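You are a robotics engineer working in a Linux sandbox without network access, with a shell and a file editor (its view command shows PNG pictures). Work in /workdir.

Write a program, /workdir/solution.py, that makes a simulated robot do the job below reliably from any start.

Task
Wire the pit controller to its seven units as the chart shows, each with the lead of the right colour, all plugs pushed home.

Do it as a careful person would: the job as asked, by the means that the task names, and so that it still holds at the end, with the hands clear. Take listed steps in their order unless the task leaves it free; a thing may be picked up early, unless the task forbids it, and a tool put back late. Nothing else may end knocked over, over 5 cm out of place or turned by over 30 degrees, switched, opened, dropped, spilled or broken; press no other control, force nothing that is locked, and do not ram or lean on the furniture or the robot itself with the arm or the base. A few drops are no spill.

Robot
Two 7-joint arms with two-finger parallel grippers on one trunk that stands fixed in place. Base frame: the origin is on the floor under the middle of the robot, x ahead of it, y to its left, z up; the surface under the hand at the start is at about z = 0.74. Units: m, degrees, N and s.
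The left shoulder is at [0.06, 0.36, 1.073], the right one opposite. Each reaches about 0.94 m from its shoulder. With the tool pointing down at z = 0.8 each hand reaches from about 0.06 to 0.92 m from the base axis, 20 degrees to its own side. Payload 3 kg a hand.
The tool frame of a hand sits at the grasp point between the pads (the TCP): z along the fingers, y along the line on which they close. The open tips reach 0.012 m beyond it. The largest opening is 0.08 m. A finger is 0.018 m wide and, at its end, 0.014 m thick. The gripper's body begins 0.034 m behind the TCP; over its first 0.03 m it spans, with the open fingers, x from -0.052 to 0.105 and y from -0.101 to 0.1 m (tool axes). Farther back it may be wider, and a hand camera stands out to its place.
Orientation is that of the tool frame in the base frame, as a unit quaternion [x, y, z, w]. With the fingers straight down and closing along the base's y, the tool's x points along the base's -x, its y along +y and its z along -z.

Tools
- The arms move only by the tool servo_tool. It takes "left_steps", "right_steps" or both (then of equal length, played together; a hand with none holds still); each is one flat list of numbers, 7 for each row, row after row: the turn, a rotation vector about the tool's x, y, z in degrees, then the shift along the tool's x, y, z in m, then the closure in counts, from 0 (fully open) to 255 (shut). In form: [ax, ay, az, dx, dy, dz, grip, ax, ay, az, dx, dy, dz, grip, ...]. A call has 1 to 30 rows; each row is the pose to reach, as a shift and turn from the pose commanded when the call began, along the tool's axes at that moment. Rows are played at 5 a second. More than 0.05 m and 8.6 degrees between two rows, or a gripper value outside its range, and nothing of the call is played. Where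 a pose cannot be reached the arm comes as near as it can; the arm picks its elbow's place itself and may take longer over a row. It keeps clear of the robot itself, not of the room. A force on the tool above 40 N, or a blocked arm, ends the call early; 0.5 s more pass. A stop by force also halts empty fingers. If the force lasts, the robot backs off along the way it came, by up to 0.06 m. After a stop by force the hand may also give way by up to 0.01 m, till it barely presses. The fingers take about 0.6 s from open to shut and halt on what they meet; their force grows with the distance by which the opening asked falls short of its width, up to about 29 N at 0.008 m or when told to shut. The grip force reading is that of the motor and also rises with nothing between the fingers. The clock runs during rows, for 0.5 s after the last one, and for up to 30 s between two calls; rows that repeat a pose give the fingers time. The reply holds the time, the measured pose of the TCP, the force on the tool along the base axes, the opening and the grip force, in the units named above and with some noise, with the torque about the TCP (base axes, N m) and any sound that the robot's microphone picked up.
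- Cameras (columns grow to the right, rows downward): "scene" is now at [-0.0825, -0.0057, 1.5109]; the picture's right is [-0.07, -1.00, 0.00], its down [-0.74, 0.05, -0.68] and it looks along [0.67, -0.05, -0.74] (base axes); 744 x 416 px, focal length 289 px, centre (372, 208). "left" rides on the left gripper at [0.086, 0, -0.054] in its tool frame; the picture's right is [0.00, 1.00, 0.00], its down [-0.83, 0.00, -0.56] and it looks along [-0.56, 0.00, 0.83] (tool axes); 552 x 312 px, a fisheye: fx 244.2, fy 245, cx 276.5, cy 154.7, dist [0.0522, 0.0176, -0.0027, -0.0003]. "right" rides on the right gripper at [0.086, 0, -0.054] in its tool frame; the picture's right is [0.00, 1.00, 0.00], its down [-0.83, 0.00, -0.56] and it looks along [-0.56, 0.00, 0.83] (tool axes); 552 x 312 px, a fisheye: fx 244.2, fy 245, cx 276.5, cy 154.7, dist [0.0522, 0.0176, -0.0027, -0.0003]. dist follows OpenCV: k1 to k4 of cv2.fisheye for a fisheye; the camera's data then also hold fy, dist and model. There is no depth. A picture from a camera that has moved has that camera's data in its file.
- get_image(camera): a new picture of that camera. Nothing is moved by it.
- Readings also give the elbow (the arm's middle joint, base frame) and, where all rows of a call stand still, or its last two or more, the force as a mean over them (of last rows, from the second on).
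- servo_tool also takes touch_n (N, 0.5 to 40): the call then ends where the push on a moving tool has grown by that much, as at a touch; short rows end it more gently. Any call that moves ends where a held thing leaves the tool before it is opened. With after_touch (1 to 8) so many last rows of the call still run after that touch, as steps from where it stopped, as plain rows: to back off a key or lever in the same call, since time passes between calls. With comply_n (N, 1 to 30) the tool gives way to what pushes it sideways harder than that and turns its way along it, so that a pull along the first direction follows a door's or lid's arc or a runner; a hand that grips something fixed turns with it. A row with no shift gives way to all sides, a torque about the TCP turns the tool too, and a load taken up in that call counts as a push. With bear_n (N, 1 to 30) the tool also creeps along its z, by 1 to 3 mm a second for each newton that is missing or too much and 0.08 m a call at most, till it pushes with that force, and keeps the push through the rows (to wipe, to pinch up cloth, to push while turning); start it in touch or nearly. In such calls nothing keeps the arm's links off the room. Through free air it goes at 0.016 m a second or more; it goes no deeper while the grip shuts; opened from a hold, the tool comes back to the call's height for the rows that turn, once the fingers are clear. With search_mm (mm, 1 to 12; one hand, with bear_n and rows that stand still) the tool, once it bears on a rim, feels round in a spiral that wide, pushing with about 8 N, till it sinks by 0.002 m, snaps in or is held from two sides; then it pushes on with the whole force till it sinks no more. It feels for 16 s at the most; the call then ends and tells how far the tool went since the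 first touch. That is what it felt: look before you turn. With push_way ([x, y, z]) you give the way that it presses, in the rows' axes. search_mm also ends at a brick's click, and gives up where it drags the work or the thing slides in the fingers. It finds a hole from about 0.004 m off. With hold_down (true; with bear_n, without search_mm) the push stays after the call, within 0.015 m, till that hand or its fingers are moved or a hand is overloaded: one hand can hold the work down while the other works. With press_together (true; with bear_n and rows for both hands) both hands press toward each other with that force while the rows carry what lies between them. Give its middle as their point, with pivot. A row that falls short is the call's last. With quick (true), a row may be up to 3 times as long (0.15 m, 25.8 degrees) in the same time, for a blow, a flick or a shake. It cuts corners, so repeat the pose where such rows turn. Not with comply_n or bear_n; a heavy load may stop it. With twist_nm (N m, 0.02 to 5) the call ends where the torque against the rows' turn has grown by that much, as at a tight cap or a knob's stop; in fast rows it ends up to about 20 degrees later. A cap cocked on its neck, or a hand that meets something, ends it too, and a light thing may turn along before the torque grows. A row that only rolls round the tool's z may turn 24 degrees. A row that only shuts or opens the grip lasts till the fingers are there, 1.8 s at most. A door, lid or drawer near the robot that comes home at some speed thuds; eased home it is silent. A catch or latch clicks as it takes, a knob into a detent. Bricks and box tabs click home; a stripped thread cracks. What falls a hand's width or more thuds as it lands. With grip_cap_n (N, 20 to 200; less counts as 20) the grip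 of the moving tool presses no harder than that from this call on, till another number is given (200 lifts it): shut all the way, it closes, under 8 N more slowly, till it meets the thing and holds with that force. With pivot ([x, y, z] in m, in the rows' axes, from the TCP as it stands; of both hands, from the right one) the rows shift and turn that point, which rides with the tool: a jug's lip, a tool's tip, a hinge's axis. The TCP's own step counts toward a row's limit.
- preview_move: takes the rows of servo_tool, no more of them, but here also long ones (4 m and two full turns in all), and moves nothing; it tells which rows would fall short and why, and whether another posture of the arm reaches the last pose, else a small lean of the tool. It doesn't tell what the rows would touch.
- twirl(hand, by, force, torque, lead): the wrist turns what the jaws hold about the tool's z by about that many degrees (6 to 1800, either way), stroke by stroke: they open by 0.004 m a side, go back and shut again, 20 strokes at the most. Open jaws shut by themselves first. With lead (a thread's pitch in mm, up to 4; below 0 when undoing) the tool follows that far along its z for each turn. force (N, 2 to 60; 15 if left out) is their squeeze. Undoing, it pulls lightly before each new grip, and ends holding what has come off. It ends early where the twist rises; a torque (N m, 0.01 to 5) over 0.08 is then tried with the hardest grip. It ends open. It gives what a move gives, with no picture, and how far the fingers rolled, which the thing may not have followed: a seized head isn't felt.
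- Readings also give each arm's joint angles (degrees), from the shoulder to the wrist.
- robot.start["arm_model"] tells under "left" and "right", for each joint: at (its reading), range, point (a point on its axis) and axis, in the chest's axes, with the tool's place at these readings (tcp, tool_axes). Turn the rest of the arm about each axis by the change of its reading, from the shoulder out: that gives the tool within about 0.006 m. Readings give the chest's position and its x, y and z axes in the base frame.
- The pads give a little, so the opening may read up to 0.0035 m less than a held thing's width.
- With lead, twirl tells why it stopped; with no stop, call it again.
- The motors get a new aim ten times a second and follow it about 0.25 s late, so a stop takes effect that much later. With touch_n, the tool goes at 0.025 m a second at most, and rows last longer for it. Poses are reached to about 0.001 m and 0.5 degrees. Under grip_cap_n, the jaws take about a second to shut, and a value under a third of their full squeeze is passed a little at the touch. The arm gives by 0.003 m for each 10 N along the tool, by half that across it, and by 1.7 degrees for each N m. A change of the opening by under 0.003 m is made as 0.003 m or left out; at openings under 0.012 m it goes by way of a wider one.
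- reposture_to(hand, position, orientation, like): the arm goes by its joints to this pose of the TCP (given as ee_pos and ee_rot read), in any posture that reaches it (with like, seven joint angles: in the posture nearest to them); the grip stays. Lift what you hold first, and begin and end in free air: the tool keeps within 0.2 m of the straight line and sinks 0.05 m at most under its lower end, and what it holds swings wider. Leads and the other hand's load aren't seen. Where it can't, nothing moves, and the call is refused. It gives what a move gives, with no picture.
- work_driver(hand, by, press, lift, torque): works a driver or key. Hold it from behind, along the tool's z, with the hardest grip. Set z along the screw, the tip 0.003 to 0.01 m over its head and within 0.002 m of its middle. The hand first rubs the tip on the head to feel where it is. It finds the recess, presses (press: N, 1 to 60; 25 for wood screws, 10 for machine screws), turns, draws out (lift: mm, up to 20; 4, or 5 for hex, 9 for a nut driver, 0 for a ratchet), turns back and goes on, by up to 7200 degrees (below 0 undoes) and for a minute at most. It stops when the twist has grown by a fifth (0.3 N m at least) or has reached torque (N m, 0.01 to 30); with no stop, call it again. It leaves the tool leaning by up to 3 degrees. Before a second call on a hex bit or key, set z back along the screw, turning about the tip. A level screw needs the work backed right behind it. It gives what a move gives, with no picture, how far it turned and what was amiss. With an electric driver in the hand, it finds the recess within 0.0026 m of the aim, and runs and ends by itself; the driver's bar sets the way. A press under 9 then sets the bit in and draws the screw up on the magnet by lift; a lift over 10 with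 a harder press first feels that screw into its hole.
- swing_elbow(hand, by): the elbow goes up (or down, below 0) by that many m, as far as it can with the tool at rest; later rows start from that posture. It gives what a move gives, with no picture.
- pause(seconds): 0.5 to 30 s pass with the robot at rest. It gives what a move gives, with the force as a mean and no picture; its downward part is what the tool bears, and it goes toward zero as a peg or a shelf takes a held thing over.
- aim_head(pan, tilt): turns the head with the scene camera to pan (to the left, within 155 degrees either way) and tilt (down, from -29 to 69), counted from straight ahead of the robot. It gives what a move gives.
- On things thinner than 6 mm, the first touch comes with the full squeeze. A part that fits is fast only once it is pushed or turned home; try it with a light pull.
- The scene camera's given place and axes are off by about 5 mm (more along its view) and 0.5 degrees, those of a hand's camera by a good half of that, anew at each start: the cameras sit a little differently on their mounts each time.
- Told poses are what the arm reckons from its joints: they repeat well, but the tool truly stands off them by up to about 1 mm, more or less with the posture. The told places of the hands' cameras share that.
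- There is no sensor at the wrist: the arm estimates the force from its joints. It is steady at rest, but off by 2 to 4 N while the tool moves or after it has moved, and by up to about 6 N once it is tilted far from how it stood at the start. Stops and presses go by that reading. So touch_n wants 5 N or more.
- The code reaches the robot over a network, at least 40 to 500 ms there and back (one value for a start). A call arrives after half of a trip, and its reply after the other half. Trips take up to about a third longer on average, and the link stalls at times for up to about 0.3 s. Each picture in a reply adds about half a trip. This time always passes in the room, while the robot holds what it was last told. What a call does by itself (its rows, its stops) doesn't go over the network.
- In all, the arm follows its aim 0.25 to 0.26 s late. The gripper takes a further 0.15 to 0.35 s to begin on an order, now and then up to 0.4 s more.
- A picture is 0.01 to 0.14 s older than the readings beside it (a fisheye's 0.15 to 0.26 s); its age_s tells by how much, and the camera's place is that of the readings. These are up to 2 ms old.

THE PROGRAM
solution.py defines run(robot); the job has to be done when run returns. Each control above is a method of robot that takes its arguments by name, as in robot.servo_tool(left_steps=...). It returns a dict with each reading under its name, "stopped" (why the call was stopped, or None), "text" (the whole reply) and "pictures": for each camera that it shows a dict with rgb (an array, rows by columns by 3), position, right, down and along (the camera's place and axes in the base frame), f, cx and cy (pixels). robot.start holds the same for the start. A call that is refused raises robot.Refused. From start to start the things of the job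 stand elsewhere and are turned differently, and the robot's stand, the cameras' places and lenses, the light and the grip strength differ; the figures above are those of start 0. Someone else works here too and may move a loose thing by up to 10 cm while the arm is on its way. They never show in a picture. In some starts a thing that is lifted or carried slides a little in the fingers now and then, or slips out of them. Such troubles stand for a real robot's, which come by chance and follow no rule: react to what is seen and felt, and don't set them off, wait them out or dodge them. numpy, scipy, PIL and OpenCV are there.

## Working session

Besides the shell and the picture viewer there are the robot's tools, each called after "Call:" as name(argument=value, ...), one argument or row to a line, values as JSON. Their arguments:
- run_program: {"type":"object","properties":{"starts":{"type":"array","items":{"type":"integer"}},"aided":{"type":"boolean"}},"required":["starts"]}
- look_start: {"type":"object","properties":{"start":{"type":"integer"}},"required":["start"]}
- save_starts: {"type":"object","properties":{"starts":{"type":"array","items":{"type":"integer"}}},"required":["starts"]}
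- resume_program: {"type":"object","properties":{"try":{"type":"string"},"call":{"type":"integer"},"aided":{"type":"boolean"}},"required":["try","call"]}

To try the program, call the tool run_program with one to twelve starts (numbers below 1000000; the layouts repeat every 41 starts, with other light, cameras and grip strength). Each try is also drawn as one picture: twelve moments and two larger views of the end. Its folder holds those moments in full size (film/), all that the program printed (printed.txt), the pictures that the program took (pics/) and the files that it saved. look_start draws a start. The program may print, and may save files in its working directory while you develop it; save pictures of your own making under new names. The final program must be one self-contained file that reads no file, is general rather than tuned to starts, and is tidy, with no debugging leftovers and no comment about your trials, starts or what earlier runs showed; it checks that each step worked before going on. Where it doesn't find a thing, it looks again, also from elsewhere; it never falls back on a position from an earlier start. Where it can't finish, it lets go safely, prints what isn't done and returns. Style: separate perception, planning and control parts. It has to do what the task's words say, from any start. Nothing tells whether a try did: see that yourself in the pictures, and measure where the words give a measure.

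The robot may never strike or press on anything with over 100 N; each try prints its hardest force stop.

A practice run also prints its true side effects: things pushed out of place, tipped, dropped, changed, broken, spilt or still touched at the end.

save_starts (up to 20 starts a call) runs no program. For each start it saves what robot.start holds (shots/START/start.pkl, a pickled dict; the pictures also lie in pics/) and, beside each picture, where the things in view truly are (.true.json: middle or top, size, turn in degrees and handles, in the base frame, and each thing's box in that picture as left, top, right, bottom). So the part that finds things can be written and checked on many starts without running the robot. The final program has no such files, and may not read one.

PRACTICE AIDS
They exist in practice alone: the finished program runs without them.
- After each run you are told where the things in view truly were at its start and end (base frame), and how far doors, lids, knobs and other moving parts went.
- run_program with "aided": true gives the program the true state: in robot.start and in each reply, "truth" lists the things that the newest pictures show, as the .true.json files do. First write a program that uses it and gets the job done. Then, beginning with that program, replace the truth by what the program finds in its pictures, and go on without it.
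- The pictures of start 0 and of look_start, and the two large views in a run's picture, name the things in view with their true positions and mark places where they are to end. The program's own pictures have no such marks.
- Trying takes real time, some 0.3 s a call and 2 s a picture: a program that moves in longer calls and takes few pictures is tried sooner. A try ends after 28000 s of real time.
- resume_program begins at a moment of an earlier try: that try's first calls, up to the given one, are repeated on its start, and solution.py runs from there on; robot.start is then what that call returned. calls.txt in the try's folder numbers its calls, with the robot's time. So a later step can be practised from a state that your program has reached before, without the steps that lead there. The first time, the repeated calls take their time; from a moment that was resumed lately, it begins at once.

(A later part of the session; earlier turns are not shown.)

```bash
cd /workdir && cat src/e_plan.py
```

```text
# =============================================================================
# Planning: reach and room for the hand
# =============================================================================

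SHOULDER = np.array([0.06, 0.36, 1.073])
CAMERA_IN_TOOL = np.array([0.086, 0.0, -0.054])
UPPER_ARM, FOREARM = 0.327, 0.393
STRETCH_RANGE = (0.24, 0.69)        # shoulder to wrist
LEAST_BEND = -31.0                  # just short of the stop of the wrist's middle joint
INSERT_TILT = 30.0                  # keeps the hand off the faces and its camera off the table
CARRY_Z = TABLE_Z + 0.085
TRAVEL_Z = TABLE_Z + 0.15
LANE_OUT = 0.10                     # carried plugs travel this far in front of the faces


def arm_shape(sign, position, rotation):
    """What a pose asks of the arm on that side: the stretch from shoulder to wrist, and the wrist's bend at worst."""
    axis = rotation.apply(UP)
    flange = position - 0.207 * axis - SHOULDER * (1, sign, 1)
    along = flange @ axis
    across = np.linalg.norm(flange - along * axis) - 0.088
    stretch = np.hypot(along, across)
    at_wrist = np.arccos(min((FOREARM ** 2 + stretch ** 2 - UPPER_ARM ** 2) / (2 * FOREARM * stretch), 1.0))
    return stretch, np.degrees(np.arctan2(across, along) - at_wrist) - 12


def strain(sign, *poses):
    """Near 0 for poses in the middle of an arm's reach, over 1 if one of them is out of it."""
    low, high = STRETCH_RANGE
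    stretches, bends = np.transpose([arm_shape(sign, *pose) for pose in poses])
    return max(abs(2 * (stretches - low) / (high - low) - 1).max(), 1 - (bends.min() - LEAST_BEND) / 100)


def lookout_pose(sign, row, spot, distance):
    """A pose within reach from which the hand camera looks down on a spot most steeply."""
    side, out = row.side(spot), np.clip(row.out(spot), 0.07, 0.27)
    toward_shoulder = np.sign(row.side(SHOULDER * (1, sign, 1)) - side)
    poses = []
    for shift, tilt in ((0, -10), (0, 0), (0.05, 0), (0.05, 10), (0.1, 10), (0.15, 10), (0.25, 10), (0, -20)):
        rotation = tool_rotation(row.heading, tilt)
        sight = tool_rotation(row.heading, tilt + 27).apply(UP)
        camera = row.point(side + toward_shoulder * shift, out, AXIS_Z) - distance * sight
        poses.append((camera - rotation.apply(CAMERA_IN_TOOL), rotation))
    return min(poses, key=lambda pose: max(strain(sign, pose), 0.9))


def hand_points(opening):
    """Points on the outside of the fingers, the hand and its camera, in the tool frame."""
    def grid(xs, ys, zs):
        return np.array(list(itertools.product(xs, ys, zs)))

    fingers = np.outer((-1, 1), opening / 2 + np.array([0.0, 0.007, 0.014])).ravel()
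    return np.vstack([grid((-0.009, 0.009), fingers, (0.0125, 0.0, -0.015)),
                      grid((-0.012, 0.012), (-opening / 2 - 0.026, opening / 2 + 0.026), (-0.02,)),
                      grid((-0.028, 0.0, 0.028), np.linspace(-0.101, 0.101, 15), (-0.034,)),
                      grid((-0.032, 0.032), (-0.101, 0.101), (-0.06, -0.1)),
                      grid((-0.052,), (-0.02, 0.02), (-0.0445, -0.08)),
                      grid((0.075, 0.092, 0.105), (-0.013, 0.013), (-0.05,))])


def hand_is_free(row, seated_sides, position, rotation, opening):
    """Whether the hand can come down to a pose past the faces, the seated plugs and their stiff cord ends."""
    points = position + rotation.apply(hand_points(opening))
    out = row.out(points)
    top = np.interp(out, (PLUG_OUT, PLUG_OUT + 0.003, PLUG_OUT + 0.04, PLUG_OUT + 0.041),
                    (SOCKET_Z + 0.012, SOCKET_Z + 0.003, SOCKET_Z - 0.008, TABLE_Z))
    low = row.side(points[points[:, 2] < top])
    return out.min() > 0.004 and not any((abs(low - side) < 0.011).any() for side in seated_sides)


# =============================================================================
# Planning: grasps
# =============================================================================

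def at_socket(row, colour, side, gap):
    """A plug that points at a socket, with its body `gap` in front of the face."""
    return Plug(colour, row.point(side, gap + BODY_LENGTH / 2), row.heading)


@dataclass
class Grasp:
    """A way to take a plug: `depth` behind its body's front, the tool turned by `turn` against it.

    For a pinch on the cord, `line` is where the plug would lie if the cord ran straight on.
    """

    line: Plug
    depth: float
    turn: float
    tilt: float
    opening: float
    clearance: float        # of the fingertips over the table
    cost: float = 0.0

    @property
    def rise(self):
        """Height of the TCP over the plug's axis."""
        tilt = np.radians(self.tilt)
        return TABLE_Z + self.clearance + 0.0125 * np.cos(tilt) + 0.009 * np.sin(tilt) - AXIS_Z

    @property
    def reversed(self):
        return abs(self.turn) > 90

    @property
    def slack(self):
        """Length of cord between the fingers and the plug."""
        return max(self.depth - PLUG_OUT, 0.0)

    @property
    def pose(self):
        return self.carrying(self.line)[0], tool_rotation(self.line.heading + self.turn, self.tilt)

    @property
    def drawn_back(self):
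        """The pose that has drawn the plug a little back from whatever lies on its pin, and off the table."""
        position, rotation = self.pose
        back = (0.02 + 0.4 * self.slack) * (abs(wrap(self.line.heading)) < 70)
        return position - back * direction(self.line.heading) + (0.012 + 0.4 * self.slack) * UP, rotation

    def carrying(self, place):
        """The pose that brings the held plug, squared up by the fingers, to a place."""
        return (place.point(BODY_LENGTH / 2 - self.depth) + self.rise * UP,
                tool_rotation(place.heading + 180 * self.reversed, self.tilt))

    def held_at(self, position, rotation):
        """Where the held plug is, as seen from above, at this pose of the hand."""
        across = rotation.apply((0, 1, 0))
        heading = wrap(np.degrees(np.arctan2(-across[0], across[1])) + 180 * self.reversed)
        centre = position + (self.depth - BODY_LENGTH / 2) * direction(heading)
        return Plug(self.line.colour, np.r_[centre[:2], AXIS_Z], heading, 0.7)


def crowding(table, layers, grasp):
    """How much the fingers and the camera of a grasp would come down on other things."""
    position, _ = grasp.pose
    frame = Plug("", np.r_[position[:2], AXIS_Z], grasp.line.heading + grasp.turn)
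    reach = grasp.opening / 2 + 0.015
    fingers = frame.point(*np.meshgrid(np.arange(-0.010, 0.0101 + grasp.tilt / 6000, 0.002),
                                       np.arange(-reach, reach, 0.002)))
    things, bodies, across = (4 * table.read(layer, fingers).sum() for layer in layers)
    cost = things / (400 if grasp.clearance > 2 * CORD_RADIUS else 60) + bodies / 20 + across / 50
    if grasp.tilt > 20:
        camera = frame.point(*np.meshgrid(np.arange(-0.116, -0.096, 0.002), np.arange(-0.014, 0.0141, 0.002)))
        cost += 4 * table.read(layers[1], camera).sum() / 150
    return cost


def rank_grasps(table, plug, seated_sides, grasps, failed):
    """The grasps that have room, the cheapest first; those like a `failed` one come late."""
    layers = table.surroundings(plug)
    grasps = [grasp for grasp in grasps if hand_is_free(table.row, seated_sides, *grasp.pose, grasp.opening)]
    for grasp in grasps:
        grasp.cost += crowding(table, layers, grasp)
        grasp.cost += sum(0.8 + 0.5 * (abs(grasp.turn - other.turn) < 5) + 0.5 * min(other.cost, 2) for other in failed
                          if np.linalg.norm((grasp.pose[0] - other.pose[0])[:2]) < 0.012)
    return sorted(grasps, key=lambda grasp: grasp.cost)


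def socket_tilt(row, side):
    """Tilt of the hand at a socket: less at a unit close before a shoulder, where the wrist nears its stop."""
    ready = row.point(side, PLUG_OUT + PIN_LENGTH, SOCKET_Z + 0.01)
    _, bend = arm_shape(np.sign(ready[1]), ready, tool_rotation(row.heading, INSERT_TILT))
    return INSERT_TILT - 5 * (bend < LEAST_BEND + 6 and abs(side) > CONTROLLER_WIDTH / 2)


def inserting_grasps(row, plug, side):
    """Grasps by the rear of the body, which leave room to push the plug home at this socket."""
    tilt = socket_tilt(row, side)
    roomy = abs(side) > CONTROLLER_WIDTH / 2 and tilt == INSERT_TILT
    depths = (0.026, 0.028, 0.023, 0.020) if roomy else (0.026, 0.028)
    jaws = [(0, 0.030, 0.0), (0, 0.023, 0.25)]
    jaws += [(way * turn, 0.030 + turn / 2500, turn / 30) for turn in (10, 20) for way in (-1, 1)]
    return [Grasp(plug, depth, turn, tilt, opening, clearance, cost + extra + 50 * abs(depth - 0.026))
            for depth in depths for turn, opening, cost in jaws for clearance, extra in ((0.002, 0.0), (0.0045, 0.2))]


def seated_grasp(row, colour, side, width):
    """The grasp on a plug that sits in a socket."""
    return Grasp(at_socket(row, colour, side, 0.0), BODY_LENGTH + 0.002, 0, socket_tilt(row, side),
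                 max(width + 0.008, 0.023), 0.003)


def shifting_grasps(plug, cord):
    """Grasps that are good enough to move the plug: on its body, its boot or its cord.

    Where another lead lies across the cord, a pinch behind the crossing draws the plug out from under it.
    """
    holds = [(depth, plug) for depth in (0.006, 0.013, 0.020, 0.026, 0.034)] + list(cord.lines(plug.colour))
    grasps = []
    for (depth, line), turn, (tilt, flip) in itertools.product(
            holds, (0, -15, 15, -30, 30, -45, 45), ((INSERT_TILT, 0), (0, 0), (0, 180))):
        on_cord = depth > PLUG_OUT
        heading = wrap(line.heading + turn + flip)
        if abs(heading) > (45 if tilt else 110) or (on_cord and tilt):
            continue
        cost = (0.5 * (depth > BODY_LENGTH) + 0.5 * on_cord + 7 * abs(depth - 0.015) + abs(turn) / 40
                + abs(heading) / 200 + 0.3 * (flip > 0) + 0.2 * (tilt > 0) + 1.5 * (depth < cord.covered_at < 0.09))
        opening = (0.026 if on_cord else 0.028) + abs(turn) / 2500
        grasps.append(Grasp(line, depth, turn + flip, tilt, opening, 0.001 if on_cord else 0.0045, cost))
    return grasps


# =============================================================================
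# Planning: which plug goes where, and when
# =============================================================================

IN_THE_WAY = 0.025          # a plug this near to where a wired cord will lie is set aside,
WELL_CLEAR = 0.05           # to a place this far from it
EASY_SPAN = 0.32            # a lead that is spread wider pulls its loose plug askew


@dataclass
class Bench:
    """What is known of the work: the row, each lead's two sockets, and where its plugs are."""

    row: Row
    sockets: dict = field(default_factory=dict)     # colour -> sides of its two sockets
    names: dict = field(default_factory=dict)       # side -> what to call that socket
    loose: dict = field(default_factory=dict)       # colour -> loose plugs as last seen
    seated: dict = field(default_factory=dict)      # side -> width of the plug that sits there
    jammed: set = field(default_factory=set)        # sides where that plug is stuck short of home

    def open_sockets(self, colour):
        return [side for side in self.sockets[colour] if side not in self.seated]

    def note(self, table, colour, adding=False):
        """Take over what a map shows of a lead; plugs outside the map, or if `adding` all others, are remembered."""
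        seen = table.plugs(colour)
        unseen = [plug for plug in self.loose.get(colour, ()) if (adding or not table.shows(plug.centre))
                  and all(np.linalg.norm(plug.centre - other.centre) > 0.03 for other in seen)]
        ranked = sorted(seen + unseen, key=lambda plug: -plug.score + 0.15 * (plug in unseen))
        self.loose[colour] = ranked[:len(self.open_sockets(colour))]

    def forget(self, plug):
        self.loose[plug.colour] = [other for other in self.loose[plug.colour] if other is not plug]

    def moved(self, plug, place):
        self.forget(plug)
        self.loose[plug.colour].append(place)

    def other_end(self, plug):
        """Where the other plug of the same lead is; the plug's own place if that isn't known."""
        ends = [self.row.point(side, BODY_LENGTH / 2) for side in self.sockets[plug.colour] if side in self.seated]
        ends += [other.centre for other in self.loose[plug.colour] if other is not plug]
        return ends[0] if ends else plug.centre

    def depth(self, colour):
        """How far out from the faces a lead will lie once it is wired."""
        return PLUG_OUT + 0.45 * np.sqrt(max(CORD_LENGTH ** 2 - np.ptp(self.sockets[colour]) ** 2, 0.0))

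    def clearance(self, colour, point):
        """Distance of a point from the area that a lead will take once it is wired; negative inside."""
        low, high = sorted(self.sockets[colour])
        middle, depth = (low + high) / 2, self.depth(colour)
        area = np.float32([(low, -1), (low, 0.075), (middle - 0.035, depth),
                           (middle + 0.035, depth), (high, 0.075), (high, -1)])
        return -cv2.pointPolygonTest(area, (float(self.row.side(point)), float(self.row.out(point))), True)


def wiring_order(bench, colours):
    """The order of the leads in which the fewest plugs have to be set aside, least far, or passed over."""
    covered, passed = {}, {}
    for wired, waiting in itertools.permutations(colours, 2):
        way = [*bench.sockets[wired], *(bench.row.side(plug.centre) for plug in bench.loose[wired])]
        plugs, trouble = bench.loose[waiting], 1 + 40 * max(bench.depth(wired) - 0.19, 0)
        covered[wired, waiting] = [(trouble, plug) for plug in plugs if bench.clearance(wired, plug.centre) < IN_THE_WAY]
        passed[wired, waiting] = sum(min(way) < bench.row.side(plug.centre) < max(way) for plug in plugs)

    def effort(order):
        pairs, set_aside = list(itertools.combinations(order, 2)), {}
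        for trouble, plug in itertools.chain(*(covered[pair] for pair in pairs)):
            set_aside[plug] = max(trouble, set_aside.get(plug, 0))
        return sum(set_aside.values()) + 0.3 * sum(passed[pair] for pair in pairs)

    return list(min(itertools.permutations(colours), key=effort))


@dataclass
class Step:
    """A plug to move: into `socket` if there is one, else (or if that can't be) toward `goal`."""

    plug: Plug
    goal: np.ndarray
    socket: float = None
    keep_clear_of: tuple = ()       # leads that will be wired before this one
    landing: np.ndarray = None      # where the other plug is to come down if the whole lead is lifted


def next_step(bench, colour):
    """The next move of a lead. Its ends never pass each other, as that would curl the cord."""
    row, sockets = bench.row, sorted(bench.open_sockets(colour))
    plugs = sorted(bench.loose[colour], key=lambda plug: row.side(plug.centre))

    def plug_in(plug, socket):
        return Step(plug, row.point(np.mean([socket, row.side(plug.centre)]), 0.14, AXIS_Z), socket)

    if len(plugs) == 1:
        return plug_in(plugs[0], min(sockets, key=lambda side: abs(side - row.side(plugs[0].centre))))

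    def spread(way):
        """How wide the lead is drawn if its left (1) or right (-1) plug goes in first."""
        socket, other = sockets[way > 0], plugs[way < 0]
        room = way * (socket - row.side(other.centre))
        return np.linalg.norm(other.centre - row.point(socket, BODY_LENGTH / 2)) + (room < 0.04) + (room < 0)

    way = min((-1, 1), key=spread)
    plug, other = plugs[way > 0], plugs[way < 0]
    if spread(way) < EASY_SPAN:
        return plug_in(plug, sockets[way > 0])
    ahead, behind = row.side(plug.centre), row.side(other.centre)
    if way * (ahead - behind) > 0.17:
        moved, side = other, ahead - way * 0.06
    else:
        moved, side = plug, behind + way * np.clip(way * (sockets[way < 0] - behind) + 0.1, 0.15, 0.28)
    return Step(moved, row.point(side, np.clip(row.out(moved.centre), 0.13, 0.21), AXIS_Z))


def lifting_step(bench, colour, turn):
    """The step that lifts a whole lead by one plug and lays it before its sockets; the plugs take turns."""
    row, middle = bench.row, np.mean(bench.sockets[colour])
    plugs = sorted(bench.loose[colour], key=lambda plug: row.side(plug.centre))
    half_span = 0.13 if turn % 2 else -0.13
    return Step(plugs[turn % len(plugs)], row.point(middle + half_span, 0.11, AXIS_Z),
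                landing=row.point(middle - half_span, 0.10, AXIS_Z))


def aside_step(bench, colour, earlier, turn):
    """The step that takes a plug out of the way of the next lead to be wired, or None; the plugs take turns.

    A plug within a wired lead stays, since moving it would tangle the two.
    """
    wired = [other for other in bench.sockets if not bench.open_sockets(other)]
    plugs = [plug for plug in bench.loose[colour] if bench.clearance(earlier[0], plug.centre) < IN_THE_WAY
             and all(bench.clearance(other, plug.centre) > -0.015 for other in wired)]
    if not plugs:
        return None
    plug = sorted(plugs, key=lambda plug: bench.clearance(earlier[0], plug.centre))[turn % len(plugs)]
    return Step(plug, plug.centre, keep_clear_of=earlier)


def table_places(row, colour):
    for side, out in itertools.product(np.arange(-0.55, 0.551, 0.0125), np.arange(0.09, 0.28, 0.015)):
        yield Plug(colour, row.point(side, out, AXIS_Z), row.heading)


def landing_spot(table, step):
    """Bare table, near the spot that a step asks for, where a hanging plug may be set down."""
    free = table.bare + table.shares[step.plug.colour]
    footprint = np.meshgrid(np.arange(-0.06, 0.04, 0.004), np.arange(-0.04, 0.0401, 0.002))
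    places = [place for place in table_places(table.row, "") if np.linalg.norm(place.centre - step.landing) < 0.13]
    return min(places, key=lambda place: 5 * np.linalg.norm(place.centre - step.landing)
               - 15 * table.read(free, place.point(*footprint)).mean()).centre


def free_places(bench, table, step):
    """Places on bare table, with their costs, where the plug of a step may be laid; the best first."""
    row, plug, lifted = bench.row, step.plug, step.landing is not None
    other_end = step.landing if lifted else bench.other_end(plug)
    own_side = row.side(step.goal if lifted else plug.centre) if step.socket is None else step.socket
    way = np.sign(own_side - row.side(other_end))
    reach = 0.33 if lifted else max(0.33, np.linalg.norm(plug.centre - other_end))
    own = np.linalg.norm(np.indices(table.bare.shape).T - table.pixels(plug.centre)[::-1], axis=-1).T < 45
    taken = 1 - table.bare - np.where(own | lifted, table.shares[plug.colour],
                                      0.9 * (table.shares[plug.colour] - table.bodies[plug.colour]))
    footprint = np.meshgrid(np.arange(-0.034, 0.038, 0.004), np.arange(-0.032, 0.0321, 0.002))
    places = []
    for place in table_places(row, plug.colour):
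        side, out = row.side(place.centre), row.out(place.centre)
        detour = np.hypot(2 * (side - row.side(step.goal)), out - row.out(step.goal))
        if (detour > 0.6 or np.linalg.norm(place.centre - other_end) > reach
                or (way and way * (side - row.side(other_end)) < (0.15 if lifted else 0.04))):
            continue
        cost = 5 * detour + 15 * max(0.99 - table.read(1 - taken, place.point(*footprint)).mean(), 0)
        if step.keep_clear_of:
            # Straight outward, and not so far past the other plug that the cord would buckle.
            cost += 30 * max(WELL_CLEAR - min(bench.clearance(colour, place.centre) for colour in step.keep_clear_of), 0)
            cost += 40 * max(out - row.out(other_end) - 0.13, 0) + 40 * max(abs(side - own_side) - 0.04, 0)
        places.append((cost, place))
    return sorted(places, key=lambda pair: pair[0])


# =============================================================================
# Planning: the way of a carried plug
# =============================================================================

HANGING_LENGTH = CORD_LENGTH + PLUG_OUT + PIN_LENGTH


def low_route(row, grasp, place, other_end):
    """Poses that draw a plug back and take it over the other leads till it is before or above a place.

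    The way is as high as its length makes worthwhile and the cord to `other_end` allows. A plug
    that dangles from the fingers is brought a little too far, so that lowering it draws it straight.
    """
    (drawn, rotation), (end, end_rotation) = grasp.drawn_back, grasp.carrying(place)
    height = max(CARRY_Z, TABLE_Z + 0.9 * grasp.slack)
    end = end + 0.3 * grasp.slack * direction(place.heading)
    first, last = (row.point(row.side(point), max(row.out(point), 0.07), height) for point in (drawn, end))
    turn = (end_rotation * rotation.inv()).as_rotvec()
    poses = [(drawn, rotation), (first, rotation)]
    for part in (0.2, 0.5, 0.8):
        point = first + part * (last - first)
        allowed = TABLE_Z + np.sqrt(max((0.32 - grasp.slack) ** 2 - np.sum((point - other_end)[:2] ** 2), 0.0))
        lift = np.clip(min(allowed - height, np.linalg.norm(last - first) - 0.08), 0.0, 0.12)
        upright = Rotation.from_euler("Y", grasp.tilt * lift / 0.16, degrees=True)
        poses.append((row.point(row.side(point), max(row.out(point), LANE_OUT), height + lift),
                      Rotation.from_rotvec(turn * min(2 * part, 1)) * rotation * upright))
    return poses + [(last, end_rotation)]


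def uncramped(sign, row, side, out, height, tilt):
    """A pose of the hand, with less tilt and then nearer to the faces as far as the arm needs that for room."""
    poses = [(row.point(side, max(out - inward, min(out, 0.17)), TABLE_Z + height), tool_rotation(row.heading, lean))
             for inward in (0.0, 0.04, 0.08, 0.12) for lean in np.linspace(tilt, 0, 4)]
    return min(poses, key=lambda pose: max(strain(sign, pose), 0.87))


def hanging_route(sign, row, grasp, place, landing):
    """Poses that lift a lead by one end till it hangs free, set its other plug down and lay the cord in a bow."""
    start, side, end = row.side(grasp.pose[0]), row.side(landing), row.side(place.centre)
    out, length = row.out(landing) - BODY_LENGTH / 2 - PIN_LENGTH, HANGING_LENGTH - grasp.slack
    bow = min(out + 0.19, TABLE_DEPTH - 0.05)
    way = [(start, 0.15, 0.2, 20), (start, 0.17, length + 0.09, 50), (side, out + 0.02, length + 0.09, 50),
           (side, out, length, 50), (side, out + 0.03, length - 0.04, 50),
           (side + 0.15 * (end - side), bow - 0.04, length - 0.12, 50),
           (side + 0.7 * (end - side), bow, 0.2, 20), (end, row.out(place.centre) + 0.03, 0.07, grasp.tilt)]
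    return [grasp.drawn_back, *(uncramped(sign, row, *point) for point in way)]


def route(sign, bench, step, grasp, place):
    if step.landing is None:
        return low_route(bench.row, grasp, place, bench.other_end(step.plug))
    return hanging_route(sign, bench.row, grasp, place, step.landing)
```

```bash
cd /workdir && cat src/f_arm.py && cat src/dbg.py
```

```text
# =============================================================================
# Control: one arm
# =============================================================================

MAX_OPENING = 0.08
ROWS_PER_CALL = 30
UPWARD_GIVE = 0.00005       # per newton of level push on the tilted tool
TOUCH_N = 6
SNAG_N = 10
PARK_Z = TABLE_Z + 0.33


@dataclass
class Waypoint:
    """A pose of the TCP, the opening on the way there, and the longest step per row."""

    position: np.ndarray
    rotation: Rotation
    opening: float = None
    step: float = 0.045
    rest: int = 0           # rows to stand still on arrival


class Arm:
    """Drives one arm along poses given in the base frame and keeps its latest readings."""

    def __init__(self, robot, name):
        self.robot, self.name = robot, name
        self.sign = 1 if name == "left" else -1
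        self.mount = np.zeros(6)
        self.opening = MAX_OPENING
        self.sounds = ""
        self.parked = False
        self._read(robot.start)
        self.home_joints = self.joints
        self._aim_here()

    def _read(self, reply):
        self.position = np.array(reply[f"{self.name}_ee_pos"], float)
        self.rotation = Rotation.from_quat(reply[f"{self.name}_ee_rot"])
        self.joints = np.array(reply[f"{self.name}_joint angles"], float)
        self.force = np.array(reply[f"{self.name}_force"], float)
        self.width = reply[f"{self.name}_gripper_width"]
        self.stopped = reply.get("stopped")
        self.sounds += str(reply.get("heard") or "")

    @property
    def wrist_flipped(self):
        return abs(self.joints[4]) > 100 or self.joints[5] < 10

    def _aim_here(self):
        self.aim, self.aim_rotation = self.position, self.rotation

    def _steps(self, poses):
        """Poses as rows: turns and shifts from the commanded pose, in its axes."""
        back = self.aim_rotation.inv()
        rows = [[*(back * rotation).as_rotvec(degrees=True), *back.apply(position - self.aim),
                 255 * max(1 - opening / MAX_OPENING, 0)] for position, rotation, opening in poses]
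        return {f"{self.name}_steps": [float(v) for row in rows for v in row]}

    def _interpolate(self, waypoints):
        position, rotation, opening = self.aim, self.aim_rotation, self.opening
        poses = []
        for point in waypoints:
            shift = point.position - position
            turn = (rotation.inv() * point.rotation).as_rotvec()
            opening = opening if point.opening is None else point.opening
            count = int(np.ceil(max(1, np.linalg.norm(shift) / point.step,
                                    np.degrees(np.linalg.norm(turn)) / 7.5)))
            poses += [(position + shift * part, rotation * Rotation.from_rotvec(turn * part), opening)
                      for part in np.arange(1, count + 1) / count]
            poses += poses[-1:] * point.rest
            position, rotation = point.position, point.rotation
        return poses

    def _play(self, poses, **options):
        """One call of the servo; afterwards the aim is again what the robot was last told."""
        self.parked = False
        self._read(self.robot.servo_tool(**self._steps(poses), **options))
        self.aim, self.aim_rotation, self.opening = poses[-1]
        miss = np.linalg.norm(self.position - self.aim)
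        twist = np.degrees((self.rotation.inv() * self.aim_rotation).magnitude())
        if self.stopped or miss > 0.0013:
            self.aim = self.position
        if self.stopped or twist > 0.6:
            self.aim_rotation = self.rotation
        return not self.stopped and miss < 0.005 and twist < 3

    def move(self, *waypoints, **options):
        """Go through the waypoints; tells whether the arm got there without a stop."""
        while True:
            poses = self._interpolate(waypoints)
            if len(poses) <= ROWS_PER_CALL:
                return self._play(poses, **options)
            if not self._play(poses[:ROWS_PER_CALL], **options):
                return False
            waypoints = [Waypoint(*pose) for pose in poses[ROWS_PER_CALL:]]

    def shift(self, offset, opening=None, step=0.045, **options):
        return self.move(Waypoint(self.aim + offset, self.aim_rotation, opening, step), **options)

    def grip(self, opening):
        """Open or shut the fingers on the spot and wait for them."""
        self.move(Waypoint(self.aim, self.aim_rotation, opening, rest=2))

    def _bear(self, way, force, poses, **options):
        way = [float(v) for v in self.aim_rotation.inv().apply(way)]
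        self._play([(*pose, self.opening) for pose in poses], bear_n=force, push_way=way, **options)
        self._aim_here()

    def feel_in(self, way, force, search_mm):
        """Bear along a level direction and feel round for a hole; false if the spiral ran out to its rim."""
        start = self.position
        self._bear(way, force, [(self.aim, self.aim_rotation)] * 5, search_mm=search_mm)
        return bool(self.stopped) or np.linalg.norm(np.cross(way, self.position - start)) < 0.0008 * search_mm

    def swing_about(self, way, pivot, rotation):
        """Bear lightly along a level direction while the hand turns about a point to a new orientation."""
        turn = (rotation * self.aim_rotation.inv()).as_rotvec()
        turns = [Rotation.from_rotvec(part * turn) for part in np.linspace(0.2, 1, 5)]
        self._bear(way, TOUCH_N, [(pivot + part.apply(self.aim - pivot), part * self.aim_rotation) for part in turns])

    def press(self, way, force, wiggle=0.0):
        """Press along a level direction, aiming as much lower as the arm gives upward under that force."""
        angles = np.arange(22 if wiggle else 8) * np.pi / 4
        circle = np.outer(np.cos(angles), np.cross(UP, way)) + np.outer(np.sin(angles), UP)
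        circle[-2:] = 0
        give = UPWARD_GIVE * force * np.sign(way @ self.rotation.apply(UP)) * UP
        self._bear(way, force, [(self.aim + offset, self.aim_rotation) for offset in wiggle * circle - give])

    def can_follow(self, poses):
        steps = self._steps([(*pose, self.opening) for pose in poses])
        return "every row is in reach" in self.robot.preview_move(**steps)["text"]

    def rise(self):
        """Go straight up to where the hand can travel; if a cord holds it, give way to the pull first."""
        for _ in range(5):
            pull = np.linalg.norm(self.force)
            if self.stopped and pull > 3 and self.force[2] < 1:
                eased = self.aim + 0.05 * self.force / pull
                self.move(Waypoint(np.r_[eased[:2], max(eased[2], TABLE_Z + 0.04)], self.aim_rotation, step=0.01),
                          touch_n=SNAG_N)
            if self.aim[2] < TRAVEL_Z - 0.005:
                self.shift((TRAVEL_Z - self.aim[2]) * UP, touch_n=SNAG_N - 2)
            if not self.stopped:
                return

    def _climb(self):
        """Get well above the units; a twisted wrist allows that only if the hand leans far enough."""
        high = np.array([0.47, self.position[1], PARK_Z + 0.03])
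        for tilt in (55, 40, 70, 20):
            if self.position[2] < PARK_Z - 0.02:
                self.move(Waypoint(high, tool_rotation(0, tilt)), touch_n=SNAG_N)

    def park(self):
        """Stand aside, hand open and high, with the arm in its usual posture."""
        if self.parked:
            return
        place, rotation = np.array([0.45, self.sign * 0.50, PARK_Z]), tool_rotation()
        for _ in range(3):
            self.rise()
            self.move(Waypoint(place, rotation, MAX_OPENING))
            if not self.stopped:
                break
        if abs(self.joints - self.home_joints)[[0, 2, 4]].max() > 45:
            self._climb()
            try:
                self._read(self.robot.reposture_to(
                    hand=self.name, position=place.tolist(), orientation=rotation.as_quat().tolist(),
                    like=self.home_joints.tolist()))
                self._aim_here()
            except self.robot.Refused:
                pass
        self.parked = True

    def look(self):
        reply = self.robot.get_image(camera=self.name)
        return View(reply["pictures"][self.name], self.mount)

    def look_from(self, position, rotation):
        """A picture from this pose; an arm that gets stuck or twisted on the way starts afresh from aside."""
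        lookout = Waypoint(position, rotation, MAX_OPENING, rest=1)
        if not self.move(lookout) or self.wrist_flipped:
            self.park()
            self.move(lookout)
        return self.look()




import pickle as _pickle, time as _time, functools as _ft, traceback as _tb
_TR=open('trace.txt','w')
def _fmt(v):
    if isinstance(v,Plug): return f'{v.colour}(s{_ROW[0].side(v.centre):.3f} o{_ROW[0].out(v.centre):.3f} h{v.heading:.0f} q{v.score:.2f})' if _ROW else 'plug'
    if isinstance(v,Grasp): return f'G(d{v.depth*1000:.0f} turn{v.turn:.0f} tilt{v.tilt:.0f} w{v.opening*1000:.0f} z{v.clearance*1000:.0f} c{v.cost:.2f})'
    if isinstance(v,Cord): return '.'
    if isinstance(v,Step): return f'{_fmt(v.plug)}>'+(f'S{v.socket:.3f}' if v.socket is not None else 'LIFT' if v.landing is not None else 'aside' if v.keep_clear_of else _fmt(v.goal))
    if isinstance(v,Arm): return v.name
    if isinstance(v,Plan): return f'{_fmt(v.step)} {v.arm.name} {_fmt(v.grasp)} {_fmt(v.place)}'
    if isinstance(v,(TableMap,Waypoint,Rotation,View,Bench)) or callable(v): return '.'
    if isinstance(v,np.ndarray) and v.shape==(3,) and _ROW: return f'[s{_ROW[0].side(v):.3f} o{_ROW[0].out(v):.3f} z{v[2]:.3f}]'
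    if isinstance(v,np.ndarray): return '.'
    if isinstance(v,list) and v and isinstance(v[0],Grasp): return f'failed{len(v)}'
    if isinstance(v,(list,tuple)): return '('+' '.join(_fmt(x) for x in v[:7] if _fmt(x)!='.')+')'
    if isinstance(v,(float,np.floating)): return f'{v:.4f}'
    return str(v)[:60]
_ROW=[]
def _trace(owner,name):
    f=getattr(owner,name) if owner else globals()[name]
    @_ft.wraps(f)
    def g(*a,**k):
        n=len(REC.log)
        if owner is Wirer and not _ROW: _ROW.append(a[0].row)
        r=f(*a,**k)
        arm=next((x.arm if isinstance(x,Plan) else x for x in a if isinstance(x,(Arm,Plan))),None)
        ex=f' | w{arm.width*1000:.1f} {_fmt(arm.position)} {arm.sounds[-30:]} {str(arm.stopped)[:50] if arm.stopped else ""}' if arm else ''
        print(f'{n}-{len(REC.log)-1} t{REC.t:.0f} {name}',' '.join(_fmt(x) for x in a[1 if owner else 0:] if _fmt(x)!='.'),'->',_fmt(r),ex,file=_TR,flush=True)
        return r
    if owner: setattr(owner,name,g)
    else: globals()[name]=g
for _n in [n for n in vars(Wirer) if not n.startswith('__') and n not in ('_call_up','_arms_for','_arms_for_step','_resting_place','_handy_places','_first_in_reach','_look_down','_look_over','_search','_leave_seated','_let_go','_take_along','_gap','_plan_move')]: _trace(Wirer,_n)
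for _n in ('wiring_order','survey'): _trace(None,_n)
class _Recorder:
    def __init__(self, robot):
        self._r=robot; self.start=robot.start; self.Refused=robot.Refused; self.log=[('start',{},robot.start)]; self.t=0
    def __getattr__(self,name):
        f=getattr(self._r,name)
        def call(**kw):
            try: r=f(**kw)
            except Exception as e:
                print('REFUSED',name,e,file=_TR,flush=True); raise
            self.t=r.get('time_s',self.t); self.log.append((name,kw,r)); return r
        return call
_run=run
def run(robot):
    global REC
    REC=rec=_Recorder(robot)
    try: _run(rec)
    finally:
        _pickle.dump(rec.log,open('log.pkl','wb'))
        if _ROW: _pickle.dump(((_ROW[0].x,_ROW[0].y,_ROW[0].heading),{a.name:a.mount for a in _ARMS}),open('cal.pkl','wb'))
_ARMS=[]
_ai=Arm.__init__
def _ai2(self,*a): _ai(self,*a); _ARMS.append(self)
Arm.__init__=_ai2
```

```bash
cd /workdir && sed -n 1,300p src/g_job.py
```

```text
# =============================================================================
# Control: looking over the bench
# =============================================================================

class JobFailed(Exception):
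    pass


def find_row(robot):
    """Rough place of the controller, from the head camera."""
    pan, tilt = robot.start["head pan, tilt"]
    for turn in (None, (0, 45), (pan + 20, tilt), (pan - 20, tilt), (0, 30)):
        if turn:
            robot.aim_head(pan=turn[0], tilt=turn[1])
        row, score = locate_controller(View(robot.get_image(camera="scene")["pictures"]["scene"]))
        if score > 0.55:
            return row
    raise JobFailed("the controller was not found")


def survey(robot, arms, offset):
    """Measure the row and the cameras, read the chart and find the plugs; None if that fails."""
    row = find_row(robot)
    poses = ((0.25, 0.15, 0.32, 0, -10), (0.30, 0.09, 0.12, 0, 30), (0.22, 0.13, 0.12, -35, 15),
             (0.10, 0.13, 0.16, 0, -5), (0.06, 0.09, 0.12, 0, 30), (0.05, 0.13, 0.12, 30, 15),
             (0.06, 0.04, 0.46, 0, 29))
    views = {}
    for arm in arms:
        views[arm.name] = [arm.look_from(row.point(arm.sign * (side + offset), out + abs(offset), TABLE_Z + height),
                                         tool_rotation(arm.sign * heading, tilt))
                           for side, out, height, heading, tilt in poses]
        arm.park()
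    overviews, unit_views, _, _, port_views, _, chart_views = zip(*views.values())
    row, _ = max((locate_controller(view, near=row) for view in port_views), key=lambda found: found[1])
    unit_sides = find_unit_sockets(unit_views, row)
    if len(unit_sides) != len(PORTS):
        return None
    row, unit_sides, mounts, errors = fit_row({name: seen[1:-1] for name, seen in views.items()}, row, unit_sides)
    if any(len(error) < 30 or np.median(abs(error)) > 1.0 for error in errors.values()):
        return None
    for arm in arms:
        arm.mount = mounts[arm.name]
        for view in views[arm.name]:
            view.set_mount(arm.mount)
    labels = [unit_label(unit_views + port_views, row, side) for side in unit_sides]
    chart = next(filter(None, (read_chart(view, row, labels) for view in chart_views)), None)
    if chart is None:
        return None
    bench = Bench(row)
    tables = [TableMap(view, row) for view in overviews]
    for port, port_side, (colour, unit) in zip(PORTS, port_sides(), chart):
        bench.sockets[colour] = (port_side, unit_sides[unit])
        bench.names.update({port_side: f"port {port}", unit_sides[unit]: f"the unit for port {port}"})
        bench.loose[colour] = max((table.plugs(colour)[:2] for table in tables),
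                                  key=lambda plugs: sum(plug.score for plug in plugs))
    return bench


# =============================================================================
# Control: moving plugs
# =============================================================================

FEEL_N = 12
PUSH_N = 24
HARD_PUSH_N = 30
PLUG_WIDTHS = (0.0125, 0.0215)      # what the fingers read on a body, lying flat or on its edge
CORD_WIDTHS = (0.0015, 0.0065)
HARDEST_GRASP = 4.5                 # cost above which a grasp isn't tried
CLOSE_LOOK, WIDE_LOOK = 0.25, 0.34  # distances of the hand camera


def on_body(arm):
    return PLUG_WIDTHS[0] < arm.width < PLUG_WIDTHS[1]


@dataclass
class Plan:
    """How a step is carried out: by which arm and grasp, to which place and along which poses."""

    step: Step
    arm: Arm
    grasp: Grasp
    place: Plug
    route: list


class Wirer:
    """Takes the loose plugs to their sockets, with one arm at work at a time."""

    def __init__(self, arms, bench):
        self.arms, self.bench, self.row = arms, bench, bench.row

    # ---- looking ------------------------------------------------------------

    def _call_up(self, arm):
        for other in self.arms:
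            if other is not arm:
                other.park()

    def _arms_for(self, spot, goal):
        """The arms in the order of their fitness to take a plug from a spot to a goal."""
        rotation = tool_rotation(self.row.heading, INSERT_TILT)

        def unfitness(arm):
            both = strain(arm.sign, (spot, rotation), (goal, rotation))
            if both < 1:
                return both - 0.3 * (not arm.parked) * (both < 0.85)
            return 1 + strain(arm.sign, (spot, tool_rotation()))

        return sorted(self.arms, key=unfitness)

    def _look_down(self, arm, spot, distance):
        self._call_up(arm)
        arm.rise()
        return TableMap(arm.look_from(*lookout_pose(arm.sign, self.row, spot, distance)), self.row, self.bench.seated)

    def _look_over(self, side, arm=None):
        """A map of the table's whole depth round this side."""
        spot = self.row.point(side, 0.19, AXIS_Z)
        return self._look_down(arm or self._arms_for(spot, spot)[0], spot, WIDE_LOOK)

    def _search(self, colour):
        """Look along the table till all loose plugs of a lead are known, or everything has been seen."""
        sockets = self.bench.open_sockets(colour)
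        near = np.mean([self.row.side(plug.centre) for plug in self.bench.loose[colour]] or self.bench.sockets[colour])
        for side in [near, *sorted((0.45, 0.22, 0.0, -0.22, -0.45), key=lambda side: abs(side - near))]:
            if len(self.bench.loose[colour]) < len(sockets):
                self.bench.note(self._look_over(side), colour, adding=True)

    def _find(self, colour, plan_step):
        """Look till the plug that `plan_step()` chooses is seen from close above; the step and the map, or None."""
        for _ in range(5):
            self._search(colour)
            expected = self.bench.loose[colour] and plan_step()
            if not expected:
                return None
            table = self._look_down(self._arms_for_step(expected)[0], expected.plug.centre, CLOSE_LOOK)
            self.bench.forget(expected.plug)
            remembered = list(self.bench.loose[colour])
            self.bench.note(table, colour)
            step = self.bench.loose[colour] and plan_step()
            if step and step.plug not in remembered and np.linalg.norm(step.plug.centre - expected.plug.centre) < 0.06:
                return step, table
        return None

    def _touches_others(self, colour):
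        self._search(colour)
        sides = [self.row.side(plug.centre) for plug in self.bench.loose[colour]]
        return bool(sides) and self._look_over(np.mean(sides)).touches_others(colour)

    # ---- choosing an arm and a grasp ----------------------------------------

    def _arms_for_step(self, step):
        goal = step.goal if step.socket is None else self.row.point(step.socket, BODY_LENGTH)
        return self._arms_for(step.plug.centre, goal)

    def _first_in_reach(self, arm, step, options):
        """A plan from the first grasp and place that the arm can follow through, if need be from a fresh posture."""
        while options:
            self._call_up(arm)
            for grasp, place in options:
                (position, rotation), way = grasp.pose, route(arm.sign, self.bench, step, grasp, place)
                if arm.can_follow([(np.r_[position[:2], TRAVEL_Z], rotation), grasp.pose, *way, grasp.carrying(place)]):
                    return Plan(step, arm, grasp, place, way)
            if arm.parked:
                break
            arm.park()
        return None

    def _plan_insertion(self, step, table, failed, shifts):
        """A plan that takes a plug straight to its socket; the more often it was shifted, the less fussy the plan."""
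        place = at_socket(self.row, step.plug.colour, step.socket, 0.0)
        grasps = inserting_grasps(self.row, step.plug, step.socket)
        grasps = rank_grasps(table, step.plug, self.bench.seated, grasps, failed)
        tolerance = 1.2 + shifts - 1.5 * table.is_propped(step.plug)
        by_turn = {grasp.turn: grasp for grasp in reversed(grasps) if grasp.cost < tolerance}
        for limit, arm in itertools.product((1.0, 1.12)[:shifts + 1], self._arms_for_step(step)):
            plan = self._first_in_reach(arm, step, [
                (grasp, place) for grasp in sorted(by_turn.values(), key=lambda grasp: grasp.cost)
                if strain(arm.sign, grasp.pose, grasp.drawn_back, grasp.carrying(place)) < limit])
            if plan:
                return plan
        return None

    def _handy_places(self, step, table):
        """Free places, the best first, counting also how well the plug can be taken on from there."""
        tilt = INSERT_TILT if step.socket is None else socket_tilt(self.row, step.socket)
        rated = []
        for cost, place in free_places(self.bench, table, step)[:500]:
            if np.linalg.norm(place.centre - step.plug.centre) < 0.02 and abs(wrap(step.plug.heading - place.heading)) < 30:
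                continue
            grasp = Grasp(place, BODY_LENGTH, 0, tilt, 0.03, 0.002)
            onward = [grasp.pose, grasp.drawn_back]
            if step.socket is not None:
                onward.append(grasp.carrying(at_socket(self.row, "", step.socket, 0.0)))
            effort = min(strain(arm.sign, *onward) for arm in self.arms)
            cost += np.clip(4 * (effort - 0.8), 0, 0.8) + (effort > 0.99) * (0.7 if step.socket is None else 2.0)
            rated.append((cost + 1.5 * (not hand_is_free(self.row, self.bench.seated, *grasp.pose, 0.03)), place))
        return [place for _, place in sorted(rated, key=lambda pair: pair[0])]

    def _resting_place(self, arm, grasp, places):
        """The first place at which this arm can lay the plug down, pointing at the row as far as the wrist allows."""
        for place in places:
            if grasp.reversed:
                turned = np.sign(wrap(grasp.line.heading - self.row.heading))
                place = replace(place, heading=self.row.heading + 80 * turned)
            pose = grasp.carrying(place)
            if strain(arm.sign, pose) < 0.97 and hand_is_free(self.row, self.bench.seated, *pose, grasp.opening):
                return place
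        return None

    def _plan_move(self, step, grasps):
        """A plan that takes a plug by one of these grasps, the first ones rather, to a place on the table."""
        arms = self._arms_for(step.plug.centre, step.goal)
        lifted = step.landing is not None
        table = self._look_over(self.row.side((step.goal + step.landing) / 2 if lifted else step.goal), arms[0])
        if lifted:
            step = replace(step, landing=landing_spot(table, step))
        places = self._handy_places(step, table)
        for limit, arm in itertools.product((grasps[0].cost + 1, np.inf), arms):
            options = ((grasp, self._resting_place(arm, grasp, places))
                       for grasp in grasps if grasp.cost < limit and strain(arm.sign, grasp.pose, grasp.drawn_back) < 1)
            plan = self._first_in_reach(arm, step, list(itertools.islice((pair for pair in options if pair[1]), 12)))
            if plan:
                return plan
        return None

    def _plan_shift(self, step, table, failed, tolerance):
        grasps = shifting_grasps(step.plug, table.cord(step.plug))
        grasps = [grasp for grasp in rank_grasps(table, step.plug, self.bench.seated, grasps, failed)
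                  if grasp.cost < tolerance and (step.landing is None or not grasp.reversed)]
        return self._plan_move(step, grasps) if grasps else None

    # ---- handling a plug ----------------------------------------------------

    def _close_at(self, arm, pose, opening):
        """Come down to a pose and shut the fingers; how much higher the hand stands, or None if it was stopped."""
        self._call_up(arm)
        position, rotation = pose
        for _ in range(2):
            arm.rise()
            if arm.move(Waypoint(np.r_[position[:2], TRAVEL_Z], rotation, opening),
                        Waypoint(position + 0.045 * UP, rotation, step=0.03)):
                arm.move(Waypoint(position, rotation, step=0.005), touch_n=TOUCH_N)
            raised = arm.position[2] - position[2]
            if raised < 0.005:
                arm.grip(0.0)
                return raised
            if arm.stopped:
                break
            arm.park()
        return None

    def _let_go(self, arm, opening):
        if arm.opening == 0:
            arm.grip(max(opening, arm.width + 0.008))
        arm.rise()

    def _carry(self, arm, *poses):
        """Move with a plug in hand, stopping at a snag; tells whether it got there, still held."""
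        return arm.move(*(Waypoint(*pose) for pose in poses), touch_n=SNAG_N) and arm.width > CORD_WIDTHS[0]

    def _take_along(self, plan, *onward):
        plan.arm.shift(0.005 * UP)
        return self._carry(plan.arm, *plan.route, *onward)

    def _put_down(self, plan, pose=None):
        """Lower the held plug to the table and let go: at this pose of the hand if it can be, else right below it."""
        arm, grasp = plan.arm, plan.grasp
        low = AXIS_Z + grasp.rise + 0.001
        if pose and arm.width > CORD_WIDTHS[0]:
            arm.move(Waypoint(np.r_[pose[0][:2], low], pose[1], step=0.005), touch_n=TOUCH_N)
        if arm.aim[2] > low + 0.012 and arm.width > CORD_WIDTHS[0]:
            arm.shift((low - arm.aim[2]) * UP, step=0.01, touch_n=TOUCH_N)
        self.bench.moved(plan.step.plug, grasp.held_at(arm.position, arm.rotation))
        self._let_go(arm, grasp.opening)

    def _put_back(self, plan):
        """Lay the held plug where it was, which slackens a snagged cord."""
        arm, (position, rotation) = plan.arm, plan.grasp.pose
        height = min(max(arm.aim[2], position[2] + np.linalg.norm(arm.aim - position)), CARRY_Z)
        middle = (arm.aim + position) / 2
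        middle = self.row.point(self.row.side(middle), max(self.row.out(middle), 0.07), max(middle[2], height))
        back = arm.width > CORD_WIDTHS[0] and self._carry(arm, (middle, arm.aim_rotation), (np.r_[position[:2], height], rotation))
        self._put_down(plan, plan.grasp.pose if back else None)

    def _holds(self, arm, grasp):
        """Whether the fingers, which point at the row, are on the body of a plug of the right colour."""
        left, z = np.meshgrid(np.linspace(-0.005, 0.005, 9), np.linspace(0.001, 0.006, 5))
        back = (arm.position + (grasp.depth - BODY_LENGTH) * self.row.inward + left[..., None] * self.row.leftward
                + (z[..., None] - grasp.rise) * UP)
        side, out = np.meshgrid(self.row.side(arm.position) + np.linspace(-0.1, 0.1, 41), np.linspace(0.02, 0.08, 13))
        return on_body(arm) and held_colour(arm.look(), back, self.row.point(side, out, TABLE_Z)) == grasp.line.colour

    def _gap(self, arm, grasp):
        """Distance between the faces and the body of the held plug."""
        return self.row.out(arm.position) - grasp.depth

    def _work_home(self, arm, grasp, side):
        """Press a plug whose pin has found the socket; tells whether it snapped in.
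```

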